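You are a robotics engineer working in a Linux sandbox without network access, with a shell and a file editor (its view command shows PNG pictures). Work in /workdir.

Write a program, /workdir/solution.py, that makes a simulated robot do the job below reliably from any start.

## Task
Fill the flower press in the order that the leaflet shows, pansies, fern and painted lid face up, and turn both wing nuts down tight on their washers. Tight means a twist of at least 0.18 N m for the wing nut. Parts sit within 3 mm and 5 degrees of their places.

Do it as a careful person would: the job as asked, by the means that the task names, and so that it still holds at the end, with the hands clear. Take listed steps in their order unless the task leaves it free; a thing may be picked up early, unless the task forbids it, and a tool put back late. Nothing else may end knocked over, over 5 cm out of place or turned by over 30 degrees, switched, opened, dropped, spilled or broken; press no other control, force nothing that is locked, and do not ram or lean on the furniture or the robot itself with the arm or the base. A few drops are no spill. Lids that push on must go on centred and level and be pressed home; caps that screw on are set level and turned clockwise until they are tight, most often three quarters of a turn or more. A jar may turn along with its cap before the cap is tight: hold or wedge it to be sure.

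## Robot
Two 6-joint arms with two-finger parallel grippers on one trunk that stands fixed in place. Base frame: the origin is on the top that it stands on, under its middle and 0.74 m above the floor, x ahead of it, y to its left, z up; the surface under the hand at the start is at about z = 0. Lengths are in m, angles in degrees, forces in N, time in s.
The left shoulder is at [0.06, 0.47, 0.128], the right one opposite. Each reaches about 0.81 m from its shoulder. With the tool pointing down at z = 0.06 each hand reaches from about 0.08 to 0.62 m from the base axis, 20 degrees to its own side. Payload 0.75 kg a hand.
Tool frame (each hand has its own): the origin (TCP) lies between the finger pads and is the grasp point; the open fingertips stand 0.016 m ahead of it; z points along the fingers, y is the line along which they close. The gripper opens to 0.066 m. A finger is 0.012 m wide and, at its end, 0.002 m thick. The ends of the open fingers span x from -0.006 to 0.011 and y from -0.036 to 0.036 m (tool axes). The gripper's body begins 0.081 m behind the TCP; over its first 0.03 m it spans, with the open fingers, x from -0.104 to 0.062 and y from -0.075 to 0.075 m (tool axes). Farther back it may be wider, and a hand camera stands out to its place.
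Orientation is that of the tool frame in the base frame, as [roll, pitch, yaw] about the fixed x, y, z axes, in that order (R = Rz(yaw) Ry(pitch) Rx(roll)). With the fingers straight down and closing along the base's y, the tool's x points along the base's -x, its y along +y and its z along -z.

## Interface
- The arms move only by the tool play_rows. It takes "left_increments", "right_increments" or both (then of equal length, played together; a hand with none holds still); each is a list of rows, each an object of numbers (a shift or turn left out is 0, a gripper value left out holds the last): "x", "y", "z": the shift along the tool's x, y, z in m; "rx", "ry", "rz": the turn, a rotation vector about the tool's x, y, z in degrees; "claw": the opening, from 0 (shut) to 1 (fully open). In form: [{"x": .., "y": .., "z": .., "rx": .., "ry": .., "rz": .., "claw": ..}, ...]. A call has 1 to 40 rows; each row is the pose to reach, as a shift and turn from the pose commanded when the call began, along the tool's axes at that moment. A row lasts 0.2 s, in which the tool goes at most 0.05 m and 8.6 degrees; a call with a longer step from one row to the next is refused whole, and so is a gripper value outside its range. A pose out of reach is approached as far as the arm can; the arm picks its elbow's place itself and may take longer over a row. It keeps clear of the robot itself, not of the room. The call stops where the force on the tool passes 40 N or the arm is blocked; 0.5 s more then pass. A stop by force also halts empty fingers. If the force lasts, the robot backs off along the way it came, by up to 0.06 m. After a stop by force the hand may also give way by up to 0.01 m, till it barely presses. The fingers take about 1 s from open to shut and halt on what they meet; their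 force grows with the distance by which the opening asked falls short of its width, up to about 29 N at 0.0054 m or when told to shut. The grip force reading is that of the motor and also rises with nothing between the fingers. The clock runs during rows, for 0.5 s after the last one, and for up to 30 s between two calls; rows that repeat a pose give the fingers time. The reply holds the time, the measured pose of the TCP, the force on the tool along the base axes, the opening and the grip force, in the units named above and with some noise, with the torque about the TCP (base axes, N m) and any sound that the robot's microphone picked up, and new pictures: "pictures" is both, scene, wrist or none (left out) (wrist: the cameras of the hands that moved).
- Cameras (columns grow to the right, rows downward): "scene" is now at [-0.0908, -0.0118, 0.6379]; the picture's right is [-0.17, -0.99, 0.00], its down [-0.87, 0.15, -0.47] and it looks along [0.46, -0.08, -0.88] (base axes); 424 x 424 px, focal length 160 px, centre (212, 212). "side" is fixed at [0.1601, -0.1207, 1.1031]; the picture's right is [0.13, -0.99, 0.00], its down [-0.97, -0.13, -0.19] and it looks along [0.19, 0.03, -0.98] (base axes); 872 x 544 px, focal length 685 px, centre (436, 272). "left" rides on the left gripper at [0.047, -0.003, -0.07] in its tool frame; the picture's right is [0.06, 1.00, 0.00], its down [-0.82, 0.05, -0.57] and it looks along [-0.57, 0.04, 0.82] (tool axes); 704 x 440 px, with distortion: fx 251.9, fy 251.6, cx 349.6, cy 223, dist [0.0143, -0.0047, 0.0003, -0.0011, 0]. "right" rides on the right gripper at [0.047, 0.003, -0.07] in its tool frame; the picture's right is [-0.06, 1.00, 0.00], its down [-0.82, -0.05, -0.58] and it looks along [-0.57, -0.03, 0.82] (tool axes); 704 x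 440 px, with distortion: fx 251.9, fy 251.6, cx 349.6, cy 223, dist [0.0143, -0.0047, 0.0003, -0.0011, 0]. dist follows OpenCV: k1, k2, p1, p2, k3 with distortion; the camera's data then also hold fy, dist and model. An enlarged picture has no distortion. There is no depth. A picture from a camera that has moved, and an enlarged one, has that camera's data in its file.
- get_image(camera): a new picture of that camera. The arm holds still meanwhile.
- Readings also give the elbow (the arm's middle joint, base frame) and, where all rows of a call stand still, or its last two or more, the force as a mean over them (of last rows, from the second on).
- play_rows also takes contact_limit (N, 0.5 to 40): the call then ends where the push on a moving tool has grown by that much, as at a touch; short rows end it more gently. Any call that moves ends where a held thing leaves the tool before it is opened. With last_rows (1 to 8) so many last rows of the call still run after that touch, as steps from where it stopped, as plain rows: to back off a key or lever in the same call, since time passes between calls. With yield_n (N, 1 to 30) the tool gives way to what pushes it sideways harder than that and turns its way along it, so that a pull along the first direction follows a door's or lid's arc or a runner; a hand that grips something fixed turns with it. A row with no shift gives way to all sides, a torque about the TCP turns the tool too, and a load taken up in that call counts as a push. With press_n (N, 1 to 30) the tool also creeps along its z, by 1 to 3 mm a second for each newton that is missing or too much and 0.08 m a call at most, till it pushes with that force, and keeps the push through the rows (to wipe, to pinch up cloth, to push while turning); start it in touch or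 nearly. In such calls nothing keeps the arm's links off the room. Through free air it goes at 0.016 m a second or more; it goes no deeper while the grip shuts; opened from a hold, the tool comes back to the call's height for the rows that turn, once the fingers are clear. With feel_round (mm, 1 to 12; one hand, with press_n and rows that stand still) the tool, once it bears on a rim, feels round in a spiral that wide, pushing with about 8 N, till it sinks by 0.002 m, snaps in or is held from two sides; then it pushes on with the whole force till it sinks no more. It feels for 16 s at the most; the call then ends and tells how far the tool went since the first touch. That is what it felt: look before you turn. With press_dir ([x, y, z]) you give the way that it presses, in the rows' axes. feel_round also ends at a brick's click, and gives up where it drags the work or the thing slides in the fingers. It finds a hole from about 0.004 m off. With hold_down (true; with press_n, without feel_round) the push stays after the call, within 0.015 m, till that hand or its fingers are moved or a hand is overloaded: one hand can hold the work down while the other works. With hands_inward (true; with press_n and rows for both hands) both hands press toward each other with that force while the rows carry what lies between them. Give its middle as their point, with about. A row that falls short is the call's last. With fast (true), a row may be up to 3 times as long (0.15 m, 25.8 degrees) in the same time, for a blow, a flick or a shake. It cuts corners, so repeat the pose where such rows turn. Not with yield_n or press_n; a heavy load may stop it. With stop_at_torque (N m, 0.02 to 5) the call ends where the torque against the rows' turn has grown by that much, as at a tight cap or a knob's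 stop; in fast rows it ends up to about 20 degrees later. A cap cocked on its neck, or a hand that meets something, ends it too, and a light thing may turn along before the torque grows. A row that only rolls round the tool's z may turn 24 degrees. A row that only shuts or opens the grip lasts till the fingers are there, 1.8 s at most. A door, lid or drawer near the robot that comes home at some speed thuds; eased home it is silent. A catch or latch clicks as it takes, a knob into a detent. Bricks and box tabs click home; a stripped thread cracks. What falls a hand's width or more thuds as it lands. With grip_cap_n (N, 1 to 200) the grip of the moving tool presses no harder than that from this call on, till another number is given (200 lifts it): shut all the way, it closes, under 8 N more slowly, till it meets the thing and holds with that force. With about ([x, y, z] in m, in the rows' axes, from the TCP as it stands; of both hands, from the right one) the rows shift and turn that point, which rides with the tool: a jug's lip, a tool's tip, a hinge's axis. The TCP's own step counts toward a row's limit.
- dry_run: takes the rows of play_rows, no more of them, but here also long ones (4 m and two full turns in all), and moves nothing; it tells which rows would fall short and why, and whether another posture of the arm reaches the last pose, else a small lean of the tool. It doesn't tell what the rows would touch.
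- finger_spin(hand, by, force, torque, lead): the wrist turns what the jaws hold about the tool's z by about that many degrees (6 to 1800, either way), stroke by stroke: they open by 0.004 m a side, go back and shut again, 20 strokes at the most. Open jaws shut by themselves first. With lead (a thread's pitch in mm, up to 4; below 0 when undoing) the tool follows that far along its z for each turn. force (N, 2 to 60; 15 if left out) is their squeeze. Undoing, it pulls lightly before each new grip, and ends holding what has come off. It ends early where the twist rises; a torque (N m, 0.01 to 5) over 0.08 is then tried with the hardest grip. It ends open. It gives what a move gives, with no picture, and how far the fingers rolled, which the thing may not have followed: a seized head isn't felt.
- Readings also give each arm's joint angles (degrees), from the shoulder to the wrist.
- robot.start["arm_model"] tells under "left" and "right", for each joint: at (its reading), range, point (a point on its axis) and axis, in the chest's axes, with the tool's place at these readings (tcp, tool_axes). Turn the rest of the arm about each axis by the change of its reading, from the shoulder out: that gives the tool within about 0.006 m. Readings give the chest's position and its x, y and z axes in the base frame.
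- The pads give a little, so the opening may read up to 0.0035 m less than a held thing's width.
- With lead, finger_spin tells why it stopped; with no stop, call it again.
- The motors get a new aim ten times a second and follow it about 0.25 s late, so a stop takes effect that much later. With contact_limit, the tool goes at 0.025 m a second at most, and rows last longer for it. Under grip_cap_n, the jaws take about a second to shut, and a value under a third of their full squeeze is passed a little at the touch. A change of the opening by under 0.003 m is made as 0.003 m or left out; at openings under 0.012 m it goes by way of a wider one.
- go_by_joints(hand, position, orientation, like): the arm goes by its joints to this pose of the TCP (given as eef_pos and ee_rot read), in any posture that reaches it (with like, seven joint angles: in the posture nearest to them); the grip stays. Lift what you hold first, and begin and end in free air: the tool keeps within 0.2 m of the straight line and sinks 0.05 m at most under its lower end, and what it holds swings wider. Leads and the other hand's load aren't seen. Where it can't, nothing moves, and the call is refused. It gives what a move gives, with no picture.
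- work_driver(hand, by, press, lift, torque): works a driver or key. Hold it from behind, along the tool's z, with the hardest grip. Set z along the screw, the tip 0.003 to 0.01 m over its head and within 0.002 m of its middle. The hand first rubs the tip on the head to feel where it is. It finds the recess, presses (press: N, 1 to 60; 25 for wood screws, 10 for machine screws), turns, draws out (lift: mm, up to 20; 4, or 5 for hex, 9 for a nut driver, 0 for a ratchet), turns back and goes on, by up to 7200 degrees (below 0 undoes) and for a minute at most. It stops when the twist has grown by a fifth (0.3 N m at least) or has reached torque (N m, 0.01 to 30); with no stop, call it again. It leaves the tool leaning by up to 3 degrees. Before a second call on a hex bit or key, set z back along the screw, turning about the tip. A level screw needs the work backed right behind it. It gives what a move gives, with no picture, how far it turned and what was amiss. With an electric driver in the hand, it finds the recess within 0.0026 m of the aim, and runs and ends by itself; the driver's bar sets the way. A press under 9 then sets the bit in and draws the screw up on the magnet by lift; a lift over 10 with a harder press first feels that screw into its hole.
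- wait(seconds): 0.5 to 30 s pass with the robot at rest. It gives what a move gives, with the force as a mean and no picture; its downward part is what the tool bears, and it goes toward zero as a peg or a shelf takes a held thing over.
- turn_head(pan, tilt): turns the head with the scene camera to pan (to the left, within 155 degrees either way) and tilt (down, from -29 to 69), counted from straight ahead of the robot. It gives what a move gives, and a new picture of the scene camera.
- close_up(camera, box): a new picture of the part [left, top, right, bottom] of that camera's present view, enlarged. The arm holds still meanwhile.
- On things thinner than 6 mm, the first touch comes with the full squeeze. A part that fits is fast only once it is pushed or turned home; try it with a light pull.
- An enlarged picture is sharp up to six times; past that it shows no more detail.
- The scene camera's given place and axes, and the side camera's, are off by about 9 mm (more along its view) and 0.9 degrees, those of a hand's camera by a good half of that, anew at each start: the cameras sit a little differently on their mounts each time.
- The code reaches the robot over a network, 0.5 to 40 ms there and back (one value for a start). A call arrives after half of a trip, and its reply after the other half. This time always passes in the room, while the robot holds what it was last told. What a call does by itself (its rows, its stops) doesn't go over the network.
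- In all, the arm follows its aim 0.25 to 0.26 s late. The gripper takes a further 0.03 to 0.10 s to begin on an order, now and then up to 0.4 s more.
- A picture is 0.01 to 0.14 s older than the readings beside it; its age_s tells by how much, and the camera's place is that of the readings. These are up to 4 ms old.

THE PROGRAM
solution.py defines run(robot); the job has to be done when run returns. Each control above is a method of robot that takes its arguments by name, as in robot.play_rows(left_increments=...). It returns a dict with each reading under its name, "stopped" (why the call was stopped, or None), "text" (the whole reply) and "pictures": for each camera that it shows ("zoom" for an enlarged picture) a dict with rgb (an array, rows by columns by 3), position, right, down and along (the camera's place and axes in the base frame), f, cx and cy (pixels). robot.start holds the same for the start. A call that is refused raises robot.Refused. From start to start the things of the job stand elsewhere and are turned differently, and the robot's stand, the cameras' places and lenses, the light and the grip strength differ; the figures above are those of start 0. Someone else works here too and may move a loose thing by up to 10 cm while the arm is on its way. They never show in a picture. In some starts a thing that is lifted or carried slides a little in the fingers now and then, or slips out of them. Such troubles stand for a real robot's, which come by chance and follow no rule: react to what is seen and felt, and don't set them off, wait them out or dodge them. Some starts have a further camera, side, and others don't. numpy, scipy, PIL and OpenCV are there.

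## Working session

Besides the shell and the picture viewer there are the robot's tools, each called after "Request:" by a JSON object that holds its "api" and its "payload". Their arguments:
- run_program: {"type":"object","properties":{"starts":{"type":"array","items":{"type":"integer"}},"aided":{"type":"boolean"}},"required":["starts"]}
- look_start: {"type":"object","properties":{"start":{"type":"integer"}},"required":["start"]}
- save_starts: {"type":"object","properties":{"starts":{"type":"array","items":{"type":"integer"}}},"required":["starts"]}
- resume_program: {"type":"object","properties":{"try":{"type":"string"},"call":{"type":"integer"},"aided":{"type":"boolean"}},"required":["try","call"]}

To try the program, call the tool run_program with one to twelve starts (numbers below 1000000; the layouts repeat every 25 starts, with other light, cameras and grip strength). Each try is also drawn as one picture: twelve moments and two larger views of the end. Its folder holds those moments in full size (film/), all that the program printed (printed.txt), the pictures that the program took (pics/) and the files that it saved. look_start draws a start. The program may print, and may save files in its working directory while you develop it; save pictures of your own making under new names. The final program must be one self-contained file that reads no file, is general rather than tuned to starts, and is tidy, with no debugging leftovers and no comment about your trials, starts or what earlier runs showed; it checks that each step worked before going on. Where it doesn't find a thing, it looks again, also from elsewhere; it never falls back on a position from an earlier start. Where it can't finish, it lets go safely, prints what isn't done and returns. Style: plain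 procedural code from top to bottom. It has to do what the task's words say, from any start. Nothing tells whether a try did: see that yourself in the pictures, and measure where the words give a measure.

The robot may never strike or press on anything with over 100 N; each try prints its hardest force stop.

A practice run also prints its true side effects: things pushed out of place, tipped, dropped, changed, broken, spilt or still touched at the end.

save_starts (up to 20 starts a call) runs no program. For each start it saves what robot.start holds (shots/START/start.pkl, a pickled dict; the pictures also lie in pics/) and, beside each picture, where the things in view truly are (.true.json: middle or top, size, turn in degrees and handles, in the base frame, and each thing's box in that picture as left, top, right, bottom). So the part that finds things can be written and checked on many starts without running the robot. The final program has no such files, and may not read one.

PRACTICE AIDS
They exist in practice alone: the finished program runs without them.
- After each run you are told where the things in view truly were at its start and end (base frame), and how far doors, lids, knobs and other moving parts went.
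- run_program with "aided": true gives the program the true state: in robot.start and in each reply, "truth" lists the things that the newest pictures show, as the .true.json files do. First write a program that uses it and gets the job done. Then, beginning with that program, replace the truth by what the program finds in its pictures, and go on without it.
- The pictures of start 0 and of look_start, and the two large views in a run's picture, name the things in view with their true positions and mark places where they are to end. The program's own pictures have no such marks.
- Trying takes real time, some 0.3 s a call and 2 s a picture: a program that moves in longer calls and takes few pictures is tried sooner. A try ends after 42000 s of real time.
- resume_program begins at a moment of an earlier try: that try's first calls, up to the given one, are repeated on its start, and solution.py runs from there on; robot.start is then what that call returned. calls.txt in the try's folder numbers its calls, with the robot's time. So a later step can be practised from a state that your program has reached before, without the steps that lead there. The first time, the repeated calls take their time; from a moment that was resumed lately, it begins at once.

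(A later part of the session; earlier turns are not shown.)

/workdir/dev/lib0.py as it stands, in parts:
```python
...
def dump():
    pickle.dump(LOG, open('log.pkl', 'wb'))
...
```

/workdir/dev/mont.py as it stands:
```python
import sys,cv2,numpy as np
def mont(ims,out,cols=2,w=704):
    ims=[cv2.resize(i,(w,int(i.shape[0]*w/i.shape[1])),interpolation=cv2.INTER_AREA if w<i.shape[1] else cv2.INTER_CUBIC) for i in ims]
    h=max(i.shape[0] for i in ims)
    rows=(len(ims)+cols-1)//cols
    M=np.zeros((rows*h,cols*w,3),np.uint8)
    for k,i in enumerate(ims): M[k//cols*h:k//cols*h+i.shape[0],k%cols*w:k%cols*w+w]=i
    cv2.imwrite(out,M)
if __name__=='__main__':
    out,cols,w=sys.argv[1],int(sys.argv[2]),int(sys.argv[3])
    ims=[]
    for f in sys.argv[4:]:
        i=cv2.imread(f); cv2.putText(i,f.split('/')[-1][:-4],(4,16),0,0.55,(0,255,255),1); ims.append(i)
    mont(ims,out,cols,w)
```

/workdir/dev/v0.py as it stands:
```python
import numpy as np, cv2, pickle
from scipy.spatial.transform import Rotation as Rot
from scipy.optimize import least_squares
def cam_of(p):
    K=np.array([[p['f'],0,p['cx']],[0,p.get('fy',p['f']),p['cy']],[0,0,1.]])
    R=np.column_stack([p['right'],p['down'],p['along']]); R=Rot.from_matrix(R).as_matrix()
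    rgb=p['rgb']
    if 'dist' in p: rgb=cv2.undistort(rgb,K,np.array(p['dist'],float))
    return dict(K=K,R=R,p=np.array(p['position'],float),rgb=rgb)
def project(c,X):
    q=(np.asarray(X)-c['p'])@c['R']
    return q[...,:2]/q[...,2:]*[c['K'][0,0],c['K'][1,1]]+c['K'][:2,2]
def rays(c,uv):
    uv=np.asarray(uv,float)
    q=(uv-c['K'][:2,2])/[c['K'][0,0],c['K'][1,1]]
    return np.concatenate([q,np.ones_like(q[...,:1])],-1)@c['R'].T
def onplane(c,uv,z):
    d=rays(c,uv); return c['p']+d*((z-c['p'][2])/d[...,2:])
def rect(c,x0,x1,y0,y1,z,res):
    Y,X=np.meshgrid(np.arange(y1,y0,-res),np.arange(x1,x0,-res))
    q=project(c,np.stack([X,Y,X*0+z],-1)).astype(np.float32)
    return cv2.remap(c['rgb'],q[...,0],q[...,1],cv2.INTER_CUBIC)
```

```bash
cd /workdir && cat > dev/t2.py <<'E'
import sys,glob,json; sys.path.insert(0,'dev')
from v0 import *
np.set_printoptions(precision=2,suppress=True,linewidth=200)
def chroma(rgb):
    l=np.log(cv2.GaussianBlur(rgb.astype(np.float32),(0,0),1.0)+4)
    return l[...,2]-l[...,0], l[...,1]-(l[...,0]+l[...,2])/2, l.mean(-1)
for cam in ('scene','left','right'):
  out=[]
  for s in range(25):
    st=pickle.load(open(f'shots/{s}/start.pkl','rb'))
    p=st['pictures'][cam]
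    c=cam_of(p); u,v,l=chroma(c['rgb'])
    m=(u>0.2)&(u<0.9)&(abs(v)<0.12)&(l>3.9)
    out.append([np.median(u[m]),np.median(v[m]),np.median(l[m]),u[m].std(),v[m].std(),p['f'],p['cx'],p['cy'],c['rgb'].shape[0],c['rgb'].shape[1]])
  out=np.array(out); print(cam); print(out.min(0),'\n',out.max(0))
for s in range(6):
    st=pickle.load(open(f'shots/{s}/start.pkl','rb'))
    for h in ('left','right'):
        c=cam_of(st['pictures'][h]); R=Rot.from_euler('xyz',st[h+'_ee_rot'],degrees=True).as_matrix()
        print(s,h,R.T@(c['p']-st[h+'_eef_pos'])*1000,Rot.from_matrix(R.T@c['R']).as_euler('xyz',degrees=True),st['pictures'][h]['dist']*100)
E
python3 dev/t2.py; P=runs/005_start10/pics; ls $P | grep png | tr '\n' ' '
```

```text
scene
[  0.31  -0.04   4.61   0.03   0.01 159.2  212.   212.   424.   424.  ] 
 [  0.47  -0.01   4.98   0.11   0.03 219.3  212.   212.   424.   424.  ]
left
[  0.3   -0.06   4.45   0.03   0.   251.9  349.6  223.   440.   704.  ] 
 [  0.52   0.     5.04   0.06   0.01 251.9  349.6  223.   440.   704.  ]
right
[  0.26  -0.04   4.59   0.02   0.01 251.9  349.6  223.   440.   704.  ] 
 [  0.55   0.02   4.85   0.07   0.02 251.9  349.6  223.   440.   704.  ]
0 left [ 47.05  -4.19 -69.06] [-35.09  -0.02  86.58] [ 1.43 -0.47  0.03 -0.11  0.  ]
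0 right [ 49.08   2.98 -69.98] [-35.17  -0.07  93.45] [ 1.43 -0.47  0.03 -0.11  0.  ]
1 left [ 46.76  -2.04 -68.99] [-35.04  -0.02  86.71] [ 1.43 -0.47  0.03 -0.11  0.  ]
1 right [ 46.66   2.07 -69.88] [-35.07   0.02  93.55] [ 1.43 -0.47  0.03 -0.11  0.  ]
2 left [ 48.18  -3.08 -69.  ] [-35.14  -0.07  86.54] [ 1.43 -0.47  0.03 -0.11  0.  ]
2 right [ 47.61   4.07 -70.13] [-35.18   0.    93.39] [ 1.43 -0.47  0.03 -0.11  0.  ]
3 left [ 47.78  -3.6  -69.2 ] [-35.08  -0.04  86.53] [ 1.43 -0.47  0.03 -0.11  0.  ]
3 right [ 47.91   3.77 -69.53] [-35.03  -0.06  93.35] [ 1.43 -0.47  0.03 -0.11  0.  ]
4 left [ 47.38  -1.86 -68.99] [-35.05  -0.09  86.47] [ 1.43 -0.47  0.03 -0.11  0.  ]
4 right [ 45.18   2.87 -69.91] [-35.05  -0.1   93.4 ] [ 1.43 -0.47  0.03 -0.11  0.  ]
5 left [ 46.88  -2.08 -69.1 ] [-35.07   0.09  86.56] [ 1.43 -0.47  0.03 -0.11  0.  ]
5 right [ 46.38   1.47 -69.79] [-35.17   0.06  93.39] [ 1.43 -0.47  0.03 -0.11  0.  ]
000_left.png 000_right.png 000_scene.png 000_side.png 004_scene.png 005_zoom.png 006_zoom.png 007_zoom.png 008_zoom.png 009_right.png 010_right.png 012_right.png 013_right.png 014_right.png 016_right.png 017_right.png 019_right.png 020_right.png 022_right.png 023_right.png 024_right.png 026_right.png 027_right.png 028_right.png 041_right.png 053_right.png 063_right.png 076_right.png 086_right.png 099_right.png 101_right.png 102_right.png 104_right.png 105_right.png 108_left.png 109_left.png 110_left.png 112_left.png 113_left.png 114_left.png 116_left.png 117_left.png 118_left.png 120_left.png 121_left.png 122_left.png 123_left.png 125_left.png 126_left.png 137_left.png 149_left.png 159_left.png 171_left.png 181_left.png 192_left.png 195_left.png 196_left.png 197_left.png 198_left.png 
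```

```bash
cd /workdir && cat > dev/grid.py <<'E'
from v0 import *
from scipy import ndimage
MAT=0.013; PITCH=0.025
def tones(rgb,blur=1.0):
    l=np.log(cv2.GaussianBlur(rgb.astype(np.float32),(0,0),blur)+4)
    return l[...,2]-l[...,0], l[...,1]-(l[...,0]+l[...,2])/2, l.mean(-1)
def mat_mask(rgb):
    u,v,l=tones(rgb)
    m=(u>0.15)&(u<0.9)&(abs(v)<0.12)&(l>4.0)
    if m.sum()<500: return m&False
    u0,v0,l0=np.median(u[m]),np.median(v[m]),np.median(l[m])
    return (abs(u-u0)<0.4*u0+0.02)&(abs(v-v0)<0.05)&(l>l0-0.55)&(l<l0+0.45)
def ridges(c):
    g=c['rgb'].astype(np.float32).mean(-1)
    m=cv2.erode(mat_mask(c['rgb']).astype(np.uint8),np.ones((9,9),np.uint8),borderValue=0)>0
    s=cv2.GaussianBlur(g,(0,0),1.3)
    gy,gx=np.gradient(s); gxy,gxx=np.gradient(gx); gyy=np.gradient(gy,axis=0)
    a=cv2.GaussianBlur((gyy-gxx)*m,(0,0),1.0); b=cv2.GaussianBlur(-2*gxy*m,(0,0),1.0)
    st=np.maximum(-(gxx+gyy)/2+np.hypot((gxx-gyy)/2,gxy),0)*m
    w=st**2
    th=0.5*np.arctan2(cv2.GaussianBlur(-2*gxy*w,(0,0),3.),cv2.GaussianBlur((gyy-gxx)*w,(0,0),3.))
    nx,ny=np.cos(th),np.sin(th)
    d2=gxx*nx*nx+2*gxy*nx*ny+gyy*ny*ny
    t=-(gx*nx+gy*ny)/np.minimum(d2,-1e-6)
    if m.sum()<500: return np.zeros((0,2)),np.zeros((0,2)),np.zeros(0)
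    noise=1.48*np.median(abs((gxx+gyy)[m]))
    ok=m&(abs(t)<0.6)&(-d2>max(2.0*noise,0.15))
    y,x=np.nonzero(ok)
    n=np.stack([nx[ok],ny[ok]],-1)
    return np.stack([x,y],-1)+n*t[ok][:,None],n,-d2[ok]
def line_resid(c,uv,n,p,R):
    """pixel distance of each ridge point from the nearest grid line of its direction"""
    f=c['K'][0,0]
    q=np.c_[(uv-c['K'][:2,2])/[c['K'][0,0],c['K'][1,1]],np.ones(len(uv))]
    d=q@R.T; h=p[2]-MAT
    X=p[:2]-h*d[:,:2]/d[:,2:]
    G=-h*(R[None,:2,:2]-d[:,:2,None]/d[:,2,None,None]*R[2,:2])/d[:,2,None,None]/f
    gn=np.linalg.norm(G,axis=2)
    al=abs(np.einsum('nij,nj->ni',G,n))/gn
    k=al.argmax(1); i=np.arange(len(k))
    return X[i,k],gn[i,k],k,al[i,k],d
def grid_pose(c,phase=(0,0),verbose=False):
    uv,n,s=ridges(c)
    if len(uv)<150: return None
    p,R=c['p'].copy(),c['R'].copy(); phase=np.array(phase,float)
    q=np.c_[(uv-c['K'][:2,2])/[c['K'][0,0],c['K'][1,1]],np.ones(len(uv))]
    keep=(q@R.T)[:,2]/np.linalg.norm(q,axis=1)<-0.4
    uv,n,s,q=uv[keep],n[keep],s[keep],q[keep]
    N=np.cross(q,np.c_[-n[:,1],n[:,0],np.zeros(len(n))]); N/=np.linalg.norm(N,axis=1)[:,None]
    for sc in (0.15,0.1,0.06,0.04,0.03,0.03):
        W=N@R.T; k=abs(W[:,:2]).argmin(1); e=np.eye(3)[k]
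        r=(W*e).sum(1); J=np.cross(W,e); w=np.minimum(s,np.median(s)*2)/(1+(r/sc)**2)**2
        R=Rot.from_rotvec(-np.linalg.solve(J.T@(J*w[:,None])+1e-3*np.eye(3),J.T@(r*w))).as_matrix()@R
    X,gn,k,al,d=line_resid(c,uv,n,p,R)
    good=al>0.97; h=p[2]-MAT
    rel=(X-p[k])/h; w=good*np.minimum(s,np.median(s)*2)/(1+(gn/0.0008)**2)
    hs=h+np.arange(-0.025,0.025,0.0005)
    Z=np.array([(w[k==a]*np.exp(2j*np.pi*hs[:,None]*rel[k==a]/PITCH)).sum(1) for a in (0,1)])
    b=abs(Z).sum(0).argmax()
    want=phase-np.angle(Z[:,b])*PITCH/2/np.pi
    p[:2]+=(want-p[:2]+PITCH/2)%PITCH-PITCH/2; p[2]=MAT+hs[b]
    for sc in (6,4,3,2,1.5,1,0.7,0.7):
        X,gn,k,al,d=line_resid(c,uv,n,p,R)
        r=((X-phase[k]+PITCH/2)%PITCH-PITCH/2)/gn
        e=np.eye(3)[k]; i=np.arange(len(k))
        A=e-np.array([0,0,1.])*(d[i,k]/d[:,2])[:,None]
        J=np.c_[A,np.cross(d,A)*(-(p[2]-MAT)/d[:,2:])]/gn[:,None]
        w=(al>0.97)*(gn<PITCH/8)/(1+(r/sc)**2)**2
        H=J.T@(J*w[:,None])+np.eye(6)*10
        dx=-np.linalg.solve(H,J.T@(r*w))
        p+=dx[:3]; R=Rot.from_rotvec(dx[3:]).as_matrix()@R
    inl=(abs(r)<1)&(al>0.97)
    sd=np.sqrt(np.diag(np.linalg.inv(H)))
    return dict(p=p,R=R,n=int(inl.sum()),frac=inl.sum()/max((al>0.97).sum(),1),rms=float(np.sqrt((r[inl]**2).mean())),sd=sd,uv=uv,inl=inl,r=r,k=k)
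E
cat > dev/t3.py <<'E'
import sys,glob,json,time; sys.path.insert(0,'dev')
from grid import *
np.set_printoptions(precision=1,suppress=True,linewidth=200)
def board_frame(s):
    T={(t['name'],tuple(t['centre'])):t for f in glob.glob(f'shots/{s%25}/pics/*.true.json') for t in json.load(open(f))['things'] if 'centre' in t}.values()
    Ls=np.array(sorted([t['centre'][:2] for t in T if t['name'][:4] in('corr','felt','fern','pans','pain')],key=lambda c:c[1]))
    a=-np.arctan(np.polyfit(Ls[:,1],Ls[:,0],1)[0]); R=Rot.from_euler('z',a).as_matrix()
    return np.r_[Ls.mean(0),0]-R[:,0]*0.02,R
if __name__=='__main__':
  for s in (0,1,10,13):
    L=pickle.load(open(f'runs/005_start{s}/log.pkl','rb'))
    o,B=board_frame(s); print('start',s,o*1000)
    for i,(t,r) in enumerate(L):
        for h,p in r.get('pictures',{}).items():
            if h in('scene','side') or (s>1 and i%3): continue
            c=cam_of(p); c['p']=B.T@(c['p']-o); c['R']=B.T@c['R']
            t0=time.time(); g=grid_pose(c)
            if g is None: print(i,t,h,'none'); continue
            print(i,t,h,c['p']*1000,'dp',(g['p']-c['p'])*1000,'dR',Rot.from_matrix(g['R']@c['R'].T).as_rotvec(degrees=True),g['n'],'%.2f %.2f'%(g['frac'],g['rms']),'%.2f'%(g['sd'][:3].max()*1000))
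E
python3 dev/t3.py
```

```text
start 0 [ 378. -141.    0.]
0 start right [-116.5 -136.4  384.9] dp [ 24.3 -10.1  -7.5] dR [-1.2 -5.8 -2. ] 1683 0.72 0.44 0.73
0 start left [-134.   160.3  329.7] dp [ 42.9  10.1 -13.5] dR [ 1.8 -0.7  2.3] 3034 0.96 0.32 0.26
4 scenez zoom [-459.2  130.6  647.1] dp [ -8.5  -4.8 -57.8] dR [-2.3 -7.5 -2.7] 431 0.56 0.50 1.89
5 scenez zoom [-459.2  130.6  647.1] dp [ -6.3 -19.8  27.2] dR [ -4.1 -12.   -0.2] 254 0.26 0.61 2.60
6 scenez zoom [-459.2  130.6  647.1] dp [  2.3   6.8 -17.7] dR [-4.2 -6.1 -0.9] 137 0.22 0.55 3.04
7 scenez zoom none
8 cal right [-65.8 -53.8 114.1] dp [ 5.9  6.5 -4.5] dR [ 2.5 -2.7  0.1] 1002 0.53 0.43 0.17
9 cal right [-138.   -68.1  159.5] dp [-13.7  10.4  -3.9] dR [-0.3  0.5 -1. ] 2710 0.98 0.34 0.10
10 cal right [-172.9 -138.3  159.6] dp [ 11.9 -13.8  -4.1] dR [-0.1  0.5 -1. ] 2829 0.97 0.33 0.12
11 cal right [-140.5 -175.2  144.9] dp [ 10.5 -12.   -1.8] dR [-0.9 -0.3 -1.3] 3601 0.95 0.42 0.06
12 cal right [-169.4   64.3  215.6] dp [11.2 11.  -3.6] dR [-1.  -0.6 -1.6] 4835 0.93 0.35 0.10
13 cal right [-111.6  -25.5  220.4] dp [12.   9.1 -2.8] dR [-0.5 -0.7 -1.5] 3445 0.96 0.31 0.12
14 cal right [-103.6 -135.3  140.8] dp [  9.9 -11.7  -2. ] dR [-1.  -0.2 -1.3] 3422 0.92 0.44 0.06
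15 cal right [-105.9 -201.1  206.8] dp [  3.7  10.7 -14.4] dR [ 1.2 -1.6 -2. ] 1289 0.32 0.52 0.20
16 cal right [ -50.1 -195.1  206.7] dp [10.3 11.9 -2.6] dR [-0.7 -0.3 -1.4] 3283 0.96 0.36 0.10
17 cal right [-166.4  -79.1  147. ] dp [-13.2 -14.2  -1.7] dR [-0.7 -0.5 -1.2] 3191 0.96 0.37 0.07
18 cal right [ -96.6 -176.8  197.9] dp [  9.7 -10.8  -2.9] dR [-1.1 -0.2 -1.4] 3525 0.95 0.39 0.10
19 cal right [-98.1 -53.5 188.4] dp [ 9.8 12.3 -4.7] dR [ 0.1 -1.  -1.5] 1231 0.82 0.44 0.30
20 cal right [ -66.5 -115.2  146.3] dp [ 9.3 14.  -2.2] dR [-1.1 -0.1 -1.3] 2668 0.93 0.40 0.07
21 cal right [-158.2  -29.9  180. ] dp [12.2  9.  -3.7] dR [-0.3  0.4 -1.1] 2197 0.99 0.34 0.15
22 fr0 right [-122.5   51.4  191.1] dp [11.7  7.5 -2. ] dR [-0.4 -0.6 -1.6] 3386 0.96 0.33 0.09
32 fr0 right [-112.4   53.7  191.1] dp [11.5  8.1 -2.2] dR [-0.5 -0.7 -1.5] 3446 0.97 0.34 0.10
43 fr0 right [-128.2   54.8  180.1] dp [12.2  8.  -1.6] dR [-0.5 -0.7 -1.5] 3382 0.96 0.36 0.09
52 fr1 right [-122.    64.1  190.1] dp [-13.2   7.8  -2. ] dR [-0.5 -0.7 -1.6] 3194 0.97 0.36 0.11
63 fr1 right [-121.9   49.3  178.5] dp [11.7  8.2 -1.7] dR [-0.5 -0.7 -1.5] 3482 0.96 0.35 0.08
72 fr2 right [-122.1   53.4  193.4] dp [-13.2   8.   -2.2] dR [-0.5 -0.7 -1.5] 3391 0.97 0.34 0.10
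83 fr2 right [-121.8   54.6  183.7] dp [11.8  8.2 -1.8] dR [-0.5 -0.7 -1.5] 3458 0.96 0.35 0.09
85 claw right [-122.3   54.   186.3] dp [11.8  7.8 -2.1] dR [-0.5 -0.7 -1.5] 3337 0.97 0.35 0.10
86 claw right [-122.2   53.6  187.6] dp [11.8  7.9 -2.1] dR [-0.5 -0.7 -1.5] 3226 0.97 0.35 0.09
87 claw right [-122.2   53.8  187.7] dp [11.8  7.8 -2.2] dR [-0.5 -0.7 -1.5] 2916 0.95 0.35 0.11
88 claw right [-122.1   53.9  187.7] dp [-13.2   7.9  -2.1] dR [-0.5 -0.7 -1.5] 2675 0.94 0.37 0.13
90 cal left [-141.1  472.9  118.2] dp [ 36.9 -74.5 -88.5] dR [-42.8   8.9 -14.1] 462 0.88 0.28 0.22
91 cal left [-38.1 432.2 194.8] dp [ -6.6  -0.3 -17.7] dR [1.4 3.6 1. ] 886 0.48 0.51 0.25
92 cal left [-121.9  315.8  150.5] dp [-14.3  -1.4  -5.5] dR [1.3 0.5 0.3] 1736 0.97 0.36 0.13
93 cal left [-64.6 367.8 116.1] dp [-7.6 -0.3 -5.6] dR [ 1.2 -0.3  0.7] 465 0.99 0.32 0.41
94 cal left [-169.1  406.9  215.6] dp [-9.5 -0.5 -8.3] dR [ 2.  -0.5  1.1] 1986 0.99 0.27 0.25
95 cal left [-112.4  472.1  183.8] dp [-3.3  2.9 -6.3] dR [0.8 0.  1.1] 128 0.99 0.30 1.83
96 cal left [-163.8  224.   115.2] dp [-0.6  8.1 -2.9] dR [ 0.8 -1.7  1.2] 1992 0.94 0.39 0.09
97 cal left [-192.1  243.5  175.7] dp [-1.4  3.8 -4.3] dR [ 0.7 -1.   1.3] 2460 0.98 0.40 0.13
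98 cal left [-165.4  213.5  204.8] dp [ -4.  -15.1 -10.5] dR [ 2.  -0.8  1.1] 3307 0.97 0.37 0.14
99 cal left [-149.5  225.9  148.6] dp [-6.8  4.6 -8.8] dR [ 1.9 -0.8  1.1] 3553 0.95 0.43 0.06
100 cal left [-103.8  447.4  175.6] dp [-6.5 -1.2 -4.7] dR [1.3 0.6 0.7] 930 0.99 0.30 0.28
101 cal left [-145.8  488.7  155. ] dp [-8.2 -3.7 -4.3] dR [1.4 1.  0.4] 1661 0.99 0.34 0.24
102 cal left [-154.4  506.2  144.9] dp [-5.1  2.3 -8.8] dR [1.5 0.8 0.5] 996 0.93 0.34 0.32
103 cal left [-118.4  300.3  189.4] dp [-11.2   1.2  -8.2] dR [ 1.8 -0.5  1.1] 2766 0.98 0.34 0.08
104 fr0 left [-121.1  230.7  192.4] dp [ 10.5 -21.8  -8. ] dR [ 1.7 -0.7  1.3] 2903 0.96 0.36 0.10
114 fr0 left [-110.9  230.2  192.9] dp [ 10.1 -22.4  -8.1] dR [ 1.7 -0.7  1.2] 2864 0.96 0.36 0.10
125 fr0 left [-126.3  227.1  184.9] dp [ 10.7 -21.9  -8.1] dR [ 1.7 -0.8  1.2] 2989 0.97 0.37 0.08
134 fr1 left [-120.4  238.5  180.3] dp [ 10.4 -22.1  -7.9] dR [ 1.7 -0.7  1.2] 2935 0.95 0.37 0.08
145 fr1 left [-120.6  223.   193.7] dp [ 10.2 -22.2  -8.5] dR [ 1.7 -0.8  1.3] 2778 0.95 0.34 0.10
154 fr2 left [-121.3  228.1  191.8] dp [ 10.5 -22.   -8.2] dR [ 1.7 -0.7  1.2] 2869 0.96 0.36 0.10
165 fr2 left [-120.3  227.3  183.5] dp [ 10.4 -22.2  -7.8] dR [ 1.7 -0.8  1.2] 2957 0.96 0.37 0.08
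167 claw left [-120.5  228.2  185.8] dp [ 10.3 -22.1  -8. ] dR [ 1.7 -0.7  1.2] 2912 0.97 0.38 0.09
168 claw left [-120.5  228.1  186. ] dp [ 10.2 -22.   -8. ] dR [ 1.7 -0.8  1.2] 2522 0.95 0.37 0.10
169 claw left [-120.6  228.1  186.2] dp [ 10.3 -22.   -8. ] dR [ 1.7 -0.7  1.2] 2100 0.93 0.38 0.13
170 claw left [-120.6  228.   186.3] dp [ 10.3 -22.1  -7.9] dR [ 1.8 -0.7  1.1] 1601 0.90 0.40 0.23
start 1 [375. -90.   0.]
0 start right [-153.   -17.3  355.1] dp [23.  -5.8 -2.8] dR [ 0.9 -0.3 -2.3] 3028 0.97 0.32 0.37
0 start left [-150.4  190.6  350.4] dp [ 55.2 -14.4  -3. ] dR [-0.9  0.1 -3. ] 2560 0.99 0.31 0.34
4 scenez zoom [-456.3   78.8  647.2] dp [-16.8 -24.1 -41.9] dR [-4.  -7.1 -1.9] 881 0.40 0.56 1.34
5 scenez zoom [-456.3   78.8  647.2] dp [ 0.7 -5.6 36. ] dR [-7.4 -9.1  0.1] 459 0.20 0.57 1.63
6 scenez zoom [-456.3   78.8  647.2] dp [-1.2 -4.5 -7.8] dR [-10.8  -4.8  -1.3] 307 0.19 0.55 2.06
7 scenez zoom [-456.3   78.8  647.2] dp [20.4 52.4  5.8] dR [-14.2 -12.9  -2.5] 97 0.50 0.52 51.09
8 cal right [ -59.7 -104.   113.7] dp [-4.2 -4.8 -4.6] dR [ 2.2 -0.7 -2.2] 2178 0.94 0.36 0.13
9 cal right [-132.  -120.6  160.6] dp [  0.7 -17.7  -4.3] dR [ 1.4  0.8 -2.8] 3357 0.99 0.34 0.11
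10 cal right [-165.8 -192.8  160.9] dp [  0.8 -15.1  -4.2] dR [ 1.5  0.8 -2.7] 2321 0.98 0.33 0.12
11 cal right [-135.5 -225.6  147. ] dp [-2.7 -8.8 -0.3] dR [ 1.1 -0.5 -2.9] 3756 0.94 0.41 0.06
12 cal right [-163.8   10.   221. ] dp [22.7 -6.8 -0.9] dR [ 0.9 -0.1 -2.6] 4835 0.98 0.34 0.11
13 cal right [-106.6  -78.8  220.8] dp [ 2.6 30.3 -1.5] dR [ 1.2  0.  -2.7] 3839 0.98 0.33 0.11
14 cal right [ -98.8 -187.4  139.2] dp [-3.2 -5.5  0.3] dR [ 0.9 -0.7 -2.9] 3970 0.90 0.44 0.05
15 cal right [-103.3 -253.2  207.1] dp [  5.4 -10.3   3.9] dR [ 3.3 -6.  -2.9] 1043 0.25 0.61 0.27
16 cal right [ -45.6 -246.3  206.7] dp [ 0.8  8.  -1.5] dR [ 1.3 -0.4 -2.7] 2546 0.94 0.35 0.13
17 cal right [-160.2 -129.8  149.4] dp [ -1.9 -14.1  -0.4] dR [ 1.1 -0.2 -2.8] 3288 0.95 0.36 0.07
18 cal right [ -90.3 -231.2  196.1] dp [-3.1 -4.8 -0.4] dR [ 0.9 -0.8 -2.8] 3911 0.94 0.39 0.09
19 cal right [ -93.1 -109.7  189.1] dp [20.3 -5.5 -6.3] dR [ 2.3 -0.8 -1.9] 1505 0.88 0.35 0.32
20 cal right [ -58.2 -166.5  147.2] dp [-2.8 -4.4  0.3] dR [ 0.9 -0.6 -2.9] 2844 0.92 0.38 0.06
21 cal right [-152.1  -82.4  180.8] dp [  1.3 -18.2  -5.2] dR [ 1.4  0.9 -2.7] 2563 1.00 0.32 0.15
22 fr0 right [-117.7   -2.9  193.3] dp [ 1.4  4.3 -2. ] dR [ 1.4  0.1 -2.7] 3634 0.96 0.35 0.10
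32 fr0 right [-106.7   -0.4  193.3] dp [ 1.5  5.  -1.9] dR [ 1.2  0.  -2.6] 3684 0.97 0.35 0.09
43 fr0 right [-122.3    2.6  185.1] dp [ 1.8  4.9 -1.6] dR [ 1.2  0.  -2.6] 3611 0.97 0.36 0.09
52 fr1 right [-116.1   11.4  192.9] dp [ 1.6  4.7 -2. ] dR [ 1.2  0.1 -2.6] 3499 0.97 0.36 0.10
63 fr1 right [-116.8   -4.7  179.9] dp [ 1.6  5.1 -1.3] dR [ 1.2 -0.  -2.6] 3775 0.97 0.35 0.08
72 fr2 right [-116.3    0.9  196.5] dp [ 1.5  5.  -1.7] dR [ 1.2  0.  -2.6] 3681 0.96 0.35 0.09
83 fr2 right [-116.6    1.2  185.3] dp [ 1.7  4.9 -1.8] dR [ 1.2  0.1 -2.6] 3636 0.96 0.36 0.09
85 claw right [-116.9    0.3  187.1] dp [ 1.6  5.  -1.8] dR [ 1.1  0.1 -2.6] 3691 0.97 0.36 0.09
86 claw right [-116.9    0.3  187.2] dp [ 1.6  5.  -1.8] dR [ 1.2  0.1 -2.6] 3530 0.96 0.37 0.09
87 claw right [-116.8    0.3  187.2] dp [ 1.4  4.9 -1.9] dR [ 1.2  0.  -2.6] 3354 0.96 0.38 0.10
88 claw right [-116.8    0.3  187.2] dp [ 1.3  4.9 -2. ] dR [ 1.2 -0.  -2.6] 3040 0.91 0.40 0.13
90 cal left [-134.6  422.2  113. ] dp [ 3.1  6.7 -2.2] dR [ 0.9 -0.9 -2.2] 1221 0.96 0.38 0.20
91 cal left [-33.6 381.  194.3] dp [ -7.9 -16.4 -12.4] dR [-1.1  3.2 -2.7] 1209 0.49 0.51 0.22
92 cal left [-119.5  262.4  149.5] dp [-15.6 -13.1  -2.8] dR [-0.7 -1.7 -1.9] 1790 0.97 0.39 0.12
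93 cal left [-60.  314.9 114.7] dp [  5.6  17.6 -16.2] dR [ 0.2 -4.8 -4. ] 462 0.62 0.34 0.28
94 cal left [-165.2  356.2  213.5] dp [ -5.5 -15.3  -0.2] dR [-1.   3.1 -2.6] 1893 0.77 0.37 0.29
95 cal left [-107.   421.4  183.4] dp [  4.1 -17.9  -2.8] dR [ 0.6 -0.5 -2.4] 276 0.99 0.27 1.20
96 cal left [-160.2  174.9  113.3] dp [  3.  -15.6  -2.5] dR [ 0.9  0.5 -2.6] 2952 0.92 0.45 0.06
97 cal left [-191.9  192.3  174.4] dp [ 5.4 11.5 -3. ] dR [ 0.8 -0.1 -2.6] 2667 0.98 0.40 0.14
98 cal left [-162.8  163.5  201.7] dp [  1.4  -9.1 -18.8] dR [-4.5 -1.6 -2.6] 951 0.22 0.54 0.25
99 cal left [-145.5  175.6  146.1] dp [ 5.5 11.7 -0.4] dR [-0.9 -0.1 -2.7] 3604 0.97 0.43 0.06
100 cal left [-96.9 395.  174.1] dp [ 5.2  8.7 -3. ] dR [ 0.5 -1.2 -2.3] 1126 0.99 0.33 0.21
101 cal left [-140.4  436.8  154.8] dp [ 7.2  8.2 -2.8] dR [ 0.4 -1.6 -1.9] 1718 1.00 0.33 0.18
102 cal left [-153.1  456.9  144.7] dp [ 5.   6.3 -0.7] dR [-0.6 -0.5 -2.6] 1895 0.99 0.32 0.16
103 cal left [-113.8  250.9  187.1] dp [ 8.2 12.  -1.7] dR [-1.  -0.1 -2.7] 2718 0.99 0.37 0.10
104 fr0 left [-116.9  182.6  191.3] dp [ 10.3 -12.3  -1.7] dR [-1.1  0.  -2.7] 2988 0.96 0.35 0.09
114 fr0 left [-107.2  180.2  191.1] dp [ 10.6 -12.4  -1.8] dR [-1.1  0.  -2.8] 2862 0.96 0.38 0.11
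125 fr0 left [-122.5  176.5  184.2] dp [ 10.7 -12.5  -1.2] dR [-1.1  0.1 -2.8] 2860 0.97 0.38 0.10
134 fr1 left [-116.9  186.1  180.2] dp [ 6.  -2.6 -4.6] dR [-4.5 -1.4 -2.4] 1331 0.42 0.44 0.21
145 fr1 left [-116.6  171.7  191.9] dp [ 10.7 -12.3  -1.5] dR [-1.   0.1 -2.8] 2663 0.96 0.39 0.12
154 fr2 left [-117.3  177.4  189. ] dp [ 10.6 -12.4  -1.7] dR [-1.1  0.2 -2.8] 2915 0.97 0.36 0.10
165 fr2 left [-116.7  176.3  181.2] dp [ 10.7 -12.4  -1.2] dR [-1.   0.1 -2.8] 2810 0.96 0.38 0.10
167 claw left [-117.5  177.8  182.7] dp [ 10.5 -12.4  -1.6] dR [-1.1  0.1 -2.8] 2791 0.96 0.38 0.10
168 claw left [-117.5  177.8  183.3] dp [ 10.5 -12.4  -1.4] dR [-1.1  0.1 -2.8] 2472 0.97 0.39 0.11
169 claw left [-117.5  177.6  183.7] dp [ 10.4 -12.4  -1.5] dR [-1.1  0.1 -2.8] 2345 0.95 0.40 0.12
170 claw left [-117.9  177.8  184.5] dp [ 10.8 -12.4  -1.5] dR [-1.1  0.1 -2.8] 2167 0.94 0.39 0.15
start 10 [ 367.8 -111.2    0. ]
0 start right [-50.3 -89.  300.3] dp [  4.7 -13.    0.6] dR [ 1.2 -2.6  0.9] 1641 0.63 0.45 0.46
0 start left [-81.4 236.3 328.6] dp [32.9  5.7 -5.3] dR [ 2.2 -1.9  0.7] 1634 0.97 0.32 0.35
6 scenez zoom [-448.3  103.5  647.1] dp [-1.4 14.2  7.1] dR [-10.4  -4.2  -1.5] 219 0.21 0.55 2.53
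9 cal right [-127.5  -98.1  159.8] dp [ 9.6  2.2 -3.7] dR [ 0.8  1.3 -0.4] 3274 0.97 0.34 0.10
12 cal right [-157.3   34.5  219.2] dp [5.2 7.8 2.1] dR [0.7 2.5 0.4] 5030 0.98 0.33 0.09
15 cal right [ -98.8 -229.4  209.2] dp [ 22.9  12.3 -12.9] dR [ 4.4  0.3 -0.5] 1446 0.32 0.54 0.21
18 cal right [ -87. -206.  199.] dp [ 2.6 12.4  1.1] dR [ 1.8  1.7 -0. ] 3836 0.93 0.39 0.08
21 cal right [-146.5  -60.2  181.1] dp [10.4  0.7 -4.5] dR [ 0.9  1.4 -0.1] 2519 0.99 0.32 0.15
63 fr1 right [-111.6   18.   179.8] dp [-13.1  24.8   0.2] dR [0.5 2.3 0.3] 3697 0.96 0.39 0.08
72 fr2 right [-111.3   23.2  195.9] dp [-14.9  17.4  -1.2] dR [2.7 1.8 0.5] 2406 0.67 0.45 0.33
87 claw right [-111.8   23.1  190.3] dp [ 8.2 13.7 -2.8] dR [4.  1.1 0.5] 2126 0.63 0.45 0.20
90 cal left [-126.8  445.4  115. ] dp [ -4.4   9.5 -17.8] dR [-12.1   1.5  -6.8] 517 0.80 0.31 0.67
93 cal left [-53.1 335.4 114.5] dp [  6.   11.4 -14.2] dR [ 1.8 -5.  -2.6] 456 0.70 0.49 0.28
96 cal left [-150.4  193.6  115. ] dp [  7.8 -17.3  -1.5] dR [ 1.  -2.6 -1.1] 1925 0.94 0.39 0.10
99 cal left [-136.1  195.8  147.7] dp [ 8.7 10.  -2.7] dR [ 1.7 -2.2 -0.7] 3323 0.96 0.44 0.07
102 cal left [-141.8  476.6  146.1] dp [10.4  7.4 -0.9] dR [ 2.1 -0.5 -1.2] 1509 0.99 0.36 0.22
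114 fr0 left [-98.  199.6 192.5] dp [  9.3 -16.1  -1.6] dR [ 1.6 -2.4 -0.3] 2919 0.97 0.34 0.09
165 fr2 left [-108.   197.9  181.5] dp [  9.4 -15.9  -1.4] dR [ 1.6 -2.4 -0.4] 2983 0.97 0.36 0.08
168 claw left [-108.2  198.4  185.7] dp [  9.6 -15.9  -1.5] dR [ 1.5 -2.4 -0.3] 2426 0.96 0.36 0.10
start 13 [ 336.5 -111.4    0. ]
0 start right [ -47.1 -121.3  300.9] dp [-13.6  -0.7 -21.5] dR [  5.3 -12.4   0.6] 587 0.46 0.56 0.81
0 start left [-23.  151.5 297.5] dp [12.5 -3.1 12.6] dR [ 1.6 -3.8  1.4] 984 0.51 0.52 0.83
6 scenez zoom [-412.1  122.5  647. ] dp [ 16.6   9.4 -58. ] dR [-7.7 -1.1 -4.1] 1235 0.38 0.53 1.12
9 cal right [-101.2  -92.4  159.2] dp [-16.4  17.6   1.6] dR [ 1.8 -2.9  0.3] 2211 0.99 0.34 0.14
12 cal right [-125.2   39.4  217.4] dp [30.3 -9.  -1.9] dR [ 2.8 -2.4  0.9] 3585 0.97 0.39 0.15
15 cal right [ -77.  -226.   207.4] dp [  0.6  13.8 -17.2] dR [ 3.2 -5.3 -0.2] 770 0.34 0.51 0.30
18 cal right [ -67.  -203.1  200.4] dp [ 7.7 -8.  -2.9] dR [ 1.1 -3.2  1.2] 2076 0.96 0.35 0.13
21 cal right [-117.9  -53.2  182. ] dp [-17.1  17.9   1.3] dR [ 2.4 -2.6  0.4] 1785 0.99 0.35 0.20
63 fr1 right [-80.1  23.6 178.9] dp [ 6.2 20.8 -1.8] dR [ 2.6 -1.9  1. ] 2915 0.97 0.37 0.10
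72 fr2 right [-78.8  27.6 193.9] dp [ 6.1 20.1 -2. ] dR [ 2.6 -1.9  1. ] 2866 0.97 0.36 0.12
87 claw right [-78.8  28.4 187.7] dp [ 5.9 19.9 -1.8] dR [ 2.7 -1.9  1. ] 2596 0.98 0.37 0.16
90 cal left [-76.1 447.8 117.3] dp [-20.8 -21.3   0.4] dR [-1.9 -1.   2.1] 123 1.00 0.24 2.69
93 cal left [ -4.1 336.4 116.7] dp [ 8.1  8.4 -8.7] dR [-0.3 -1.9  0.9] 631 0.48 0.46 0.19
96 cal left [-112.3  200.8  115.1] dp [  6.2 -19.7 -12.6] dR [-3.9 -2.1  1.5] 583 0.39 0.56 0.34
99 cal left [-97.1 202.5 149.4] dp [9.4 9.7 1.4] dR [-1.6  0.5  2. ] 3319 0.97 0.44 0.05
102 cal left [-90.2 482.5 145.1] dp [4.2 6.5 5. ] dR [-1.1 -2.6  2.1] 817 0.79 0.38 0.40
114 fr0 left [-59.3 203.7 193.3] dp [  9.2 -19.   -0.1] dR [-1.   0.8  1.9] 3364 0.95 0.35 0.09
165 fr2 left [-69.  201.1 184.1] dp [  9.6 -19.    0.1] dR [-1.   0.9  1.9] 3479 0.95 0.36 0.08
168 claw left [-70.  202.3 185.1] dp [  9.7 -19.    0.1] dR [-1.   0.8  1.9] 2886 0.94 0.37 0.09
```

```bash
cd /workdir && cat > dev/t4.py <<'E'
import sys; sys.path.insert(0,'dev')
from t3 import *
from mont import mont
ims=[]
for s,i in ((0,15),(1,134),(0,90),(1,14),(0,99),(10,72)):
    L=pickle.load(open(f'runs/005_start{s}/log.pkl','rb'))
    o,B=board_frame(s)
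    p=list(L[i][1]['pictures'].values())[0]
    c=cam_of(p); c['p']=B.T@(c['p']-o); c['R']=B.T@c['R']
    g=grid_pose(c); im=c['rgb'][...,::-1].copy()
    for (x,y),r in zip(g['uv'],g['r']):
        im[int(round(y)),int(round(x))]=(0,0,255) if r>0.4 else (255,255,0) if r<-0.4 else (0,200,0)
    ims.append(im)
mont(ims,'pics/a1.png',2,704)
E
python3 dev/t4.py
```

```text
(no output)
```

View /workdir/pics/a1.png

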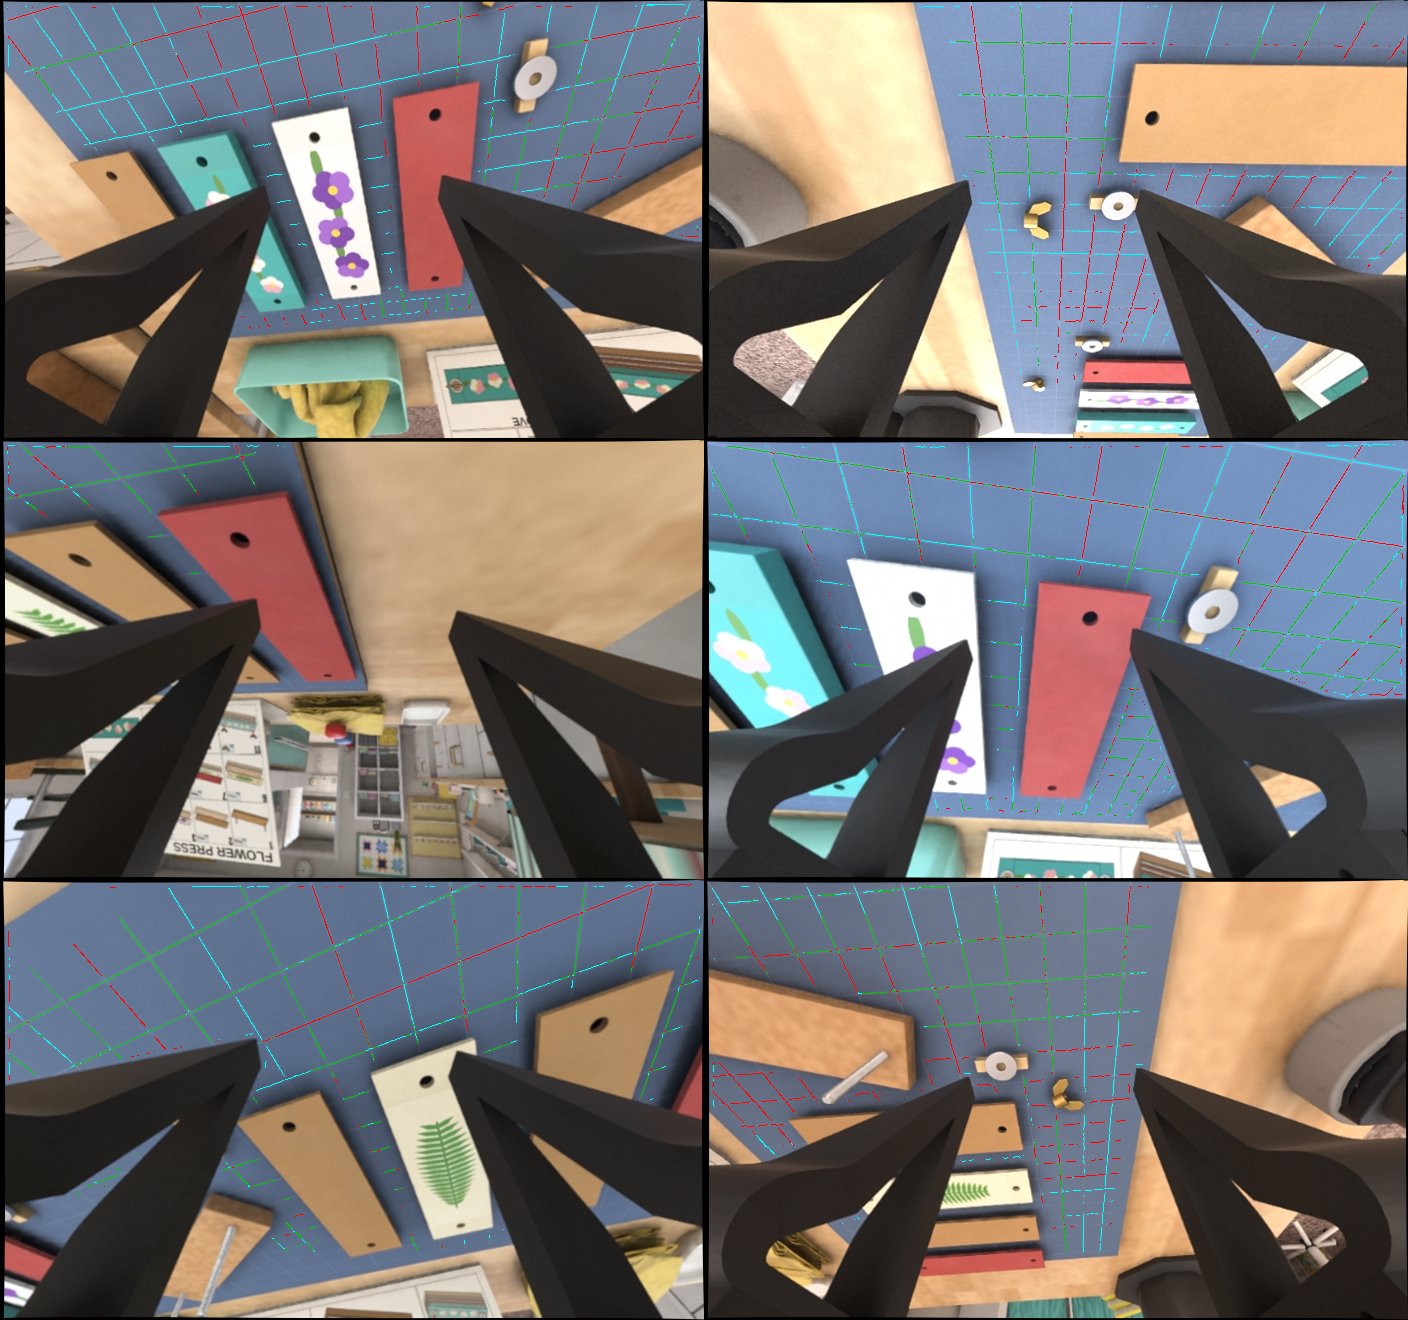

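```bash
cd /workdir && python3 - <<'E'
import re
s=open('dev/v0.py').read()
s=s.replace("rgb=cv2.undistort(rgb,K,np.array(p['dist'],float))","rgb=cv2.remap(rgb,*cv2.initUndistortRectifyMap(K,np.array(p['dist'],float),None,K,rgb.shape[1::-1],cv2.CV_32FC1),cv2.INTER_CUBIC,borderMode=cv2.BORDER_REPLICATE)")
open('dev/v0.py','w').write(s)
s=open('dev/grid.py').read()
a=s.index("    N=np.cross(q,"); b=s.index("    X,gn,k,al,d=line_resid(c,uv,n,p,R)\n    good")
s=s[:a]+'''    X,gn,k,al,d=line_resid(c,uv,n,p,R)
    N,E,Wt=[],[],[]
    for a in (0,1):
        sel=np.nonzero((k==a)&(al>0.95))[0]
        px=np.round(uv[sel]).astype(int)
        im=np.zeros(c['rgb'].shape[:2],np.uint8); im[px[:,1],px[:,0]]=1
        lab=cv2.connectedComponents(cv2.dilate(im,np.ones((5,5),np.uint8)))[1][px[:,1],px[:,0]]
        for j in np.nonzero(np.bincount(lab,minlength=1)>=14)[0]:
            Q=q[sel[lab==j]]; m=Q.mean(0)
            _,sv,V=np.linalg.svd(Q-m,full_matrices=False)
            f=c['K'][0,0]
            if sv[1]*f/np.sqrt(len(Q))<0.5:
                nn=np.cross(m,V[0]); N.append(nn/np.linalg.norm(nn)); E.append(np.eye(3)[1-a]); Wt.append(1/((0.6/(sv[0]*f))**2+0.004**2))
    if len(N)<4: return None
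    N,E,Wt=np.array(N),np.array(E),np.array(Wt)
    R0=R.copy()
    for sc in (0.1,0.06,0.04,0.03,0.02,0.015,0.01):
        W=N@R.T
        r=(W*E).sum(1); J=np.cross(W,E); w=Wt/(1+(r/sc)**2)**2
        R=Rot.from_rotvec(-np.linalg.solve(J.T@(J*w[:,None])+np.eye(3)/0.04**2,J.T@(r*w)+Rot.from_matrix(R@R0.T).as_rotvec()/0.04**2)).as_matrix()@R
'''+s[b:]
open('dev/grid.py','w').write(s)
E
cat > dev/t5.py <<'E'
import sys; sys.path.insert(0,'dev')
from t3 import *
D={}
for s in (0,1,10,13):
    L=pickle.load(open(f'runs/005_start{s}/log.pkl','rb'))
    o,B=board_frame(s)
    for i,(t,r) in enumerate(L):
        for h,p in r.get('pictures',{}).items():
            if h not in('left','right'): continue
            c=cam_of(p); c['p']=B.T@(c['p']-o); c['R']=B.T@c['R']
            g=grid_pose(c)
            if g is None or g['frac']<0.88: print(s,i,t,h,g and (g['n'],round(g['frac'],2))); continue
            D.setdefault((s,h),[]).append(dict(i=i,tag=t,q=np.array(r[h+'_joint angles']),pos=np.array(r[h+'_eef_pos']),rot=r[h+'_ee_rot'],cp=c['p'],cR=c['R'],p=g['p'],R=g['R'],sd=g['sd'],o=o,B=B))
            if (s,i) in ((1,12),(1,16),(1,94)):
                c2=dict(c,p=g['p'],R=g['R'])
                m=mat_mask(c['rgb']); e=m&~(cv2.erode(m.astype(np.uint8),np.ones((3,3)))>0)
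                X=onplane(c2,np.argwhere(e)[:,::-1],MAT)
                for a,vals in ((0,(-.19,.19)),(1,(-.44,.44))):
                    for v in vals:
                        x=X[abs(X[:,a]-v)<0.03,a]
                        if len(x)>30:
                            hh,ed=np.histogram(x,np.arange(v-.03,v+.03,.0005)); print('edge',s,i,a,v,'%.4f'%ed[hh.argmax()],hh.max())
pickle.dump(D,open('dev/cal.pkl','wb'))
E
time python3 dev/t5.py
```

```text
0 95 cal left None
edge 1 12 0 -0.19 -0.1785 670
edge 1 12 0 0.19 0.1890 43
edge 1 16 0 -0.19 -0.1775 161
edge 1 16 0 0.19 0.1920 94
edge 1 16 1 0.44 0.4335 8
edge 1 94 0 -0.19 -0.1780 139
edge 1 94 0 0.19 0.1895 34
edge 1 94 1 0.44 0.4435 6
real	0m11.729s
user	0m11.482s
sys	0m1.035s
```

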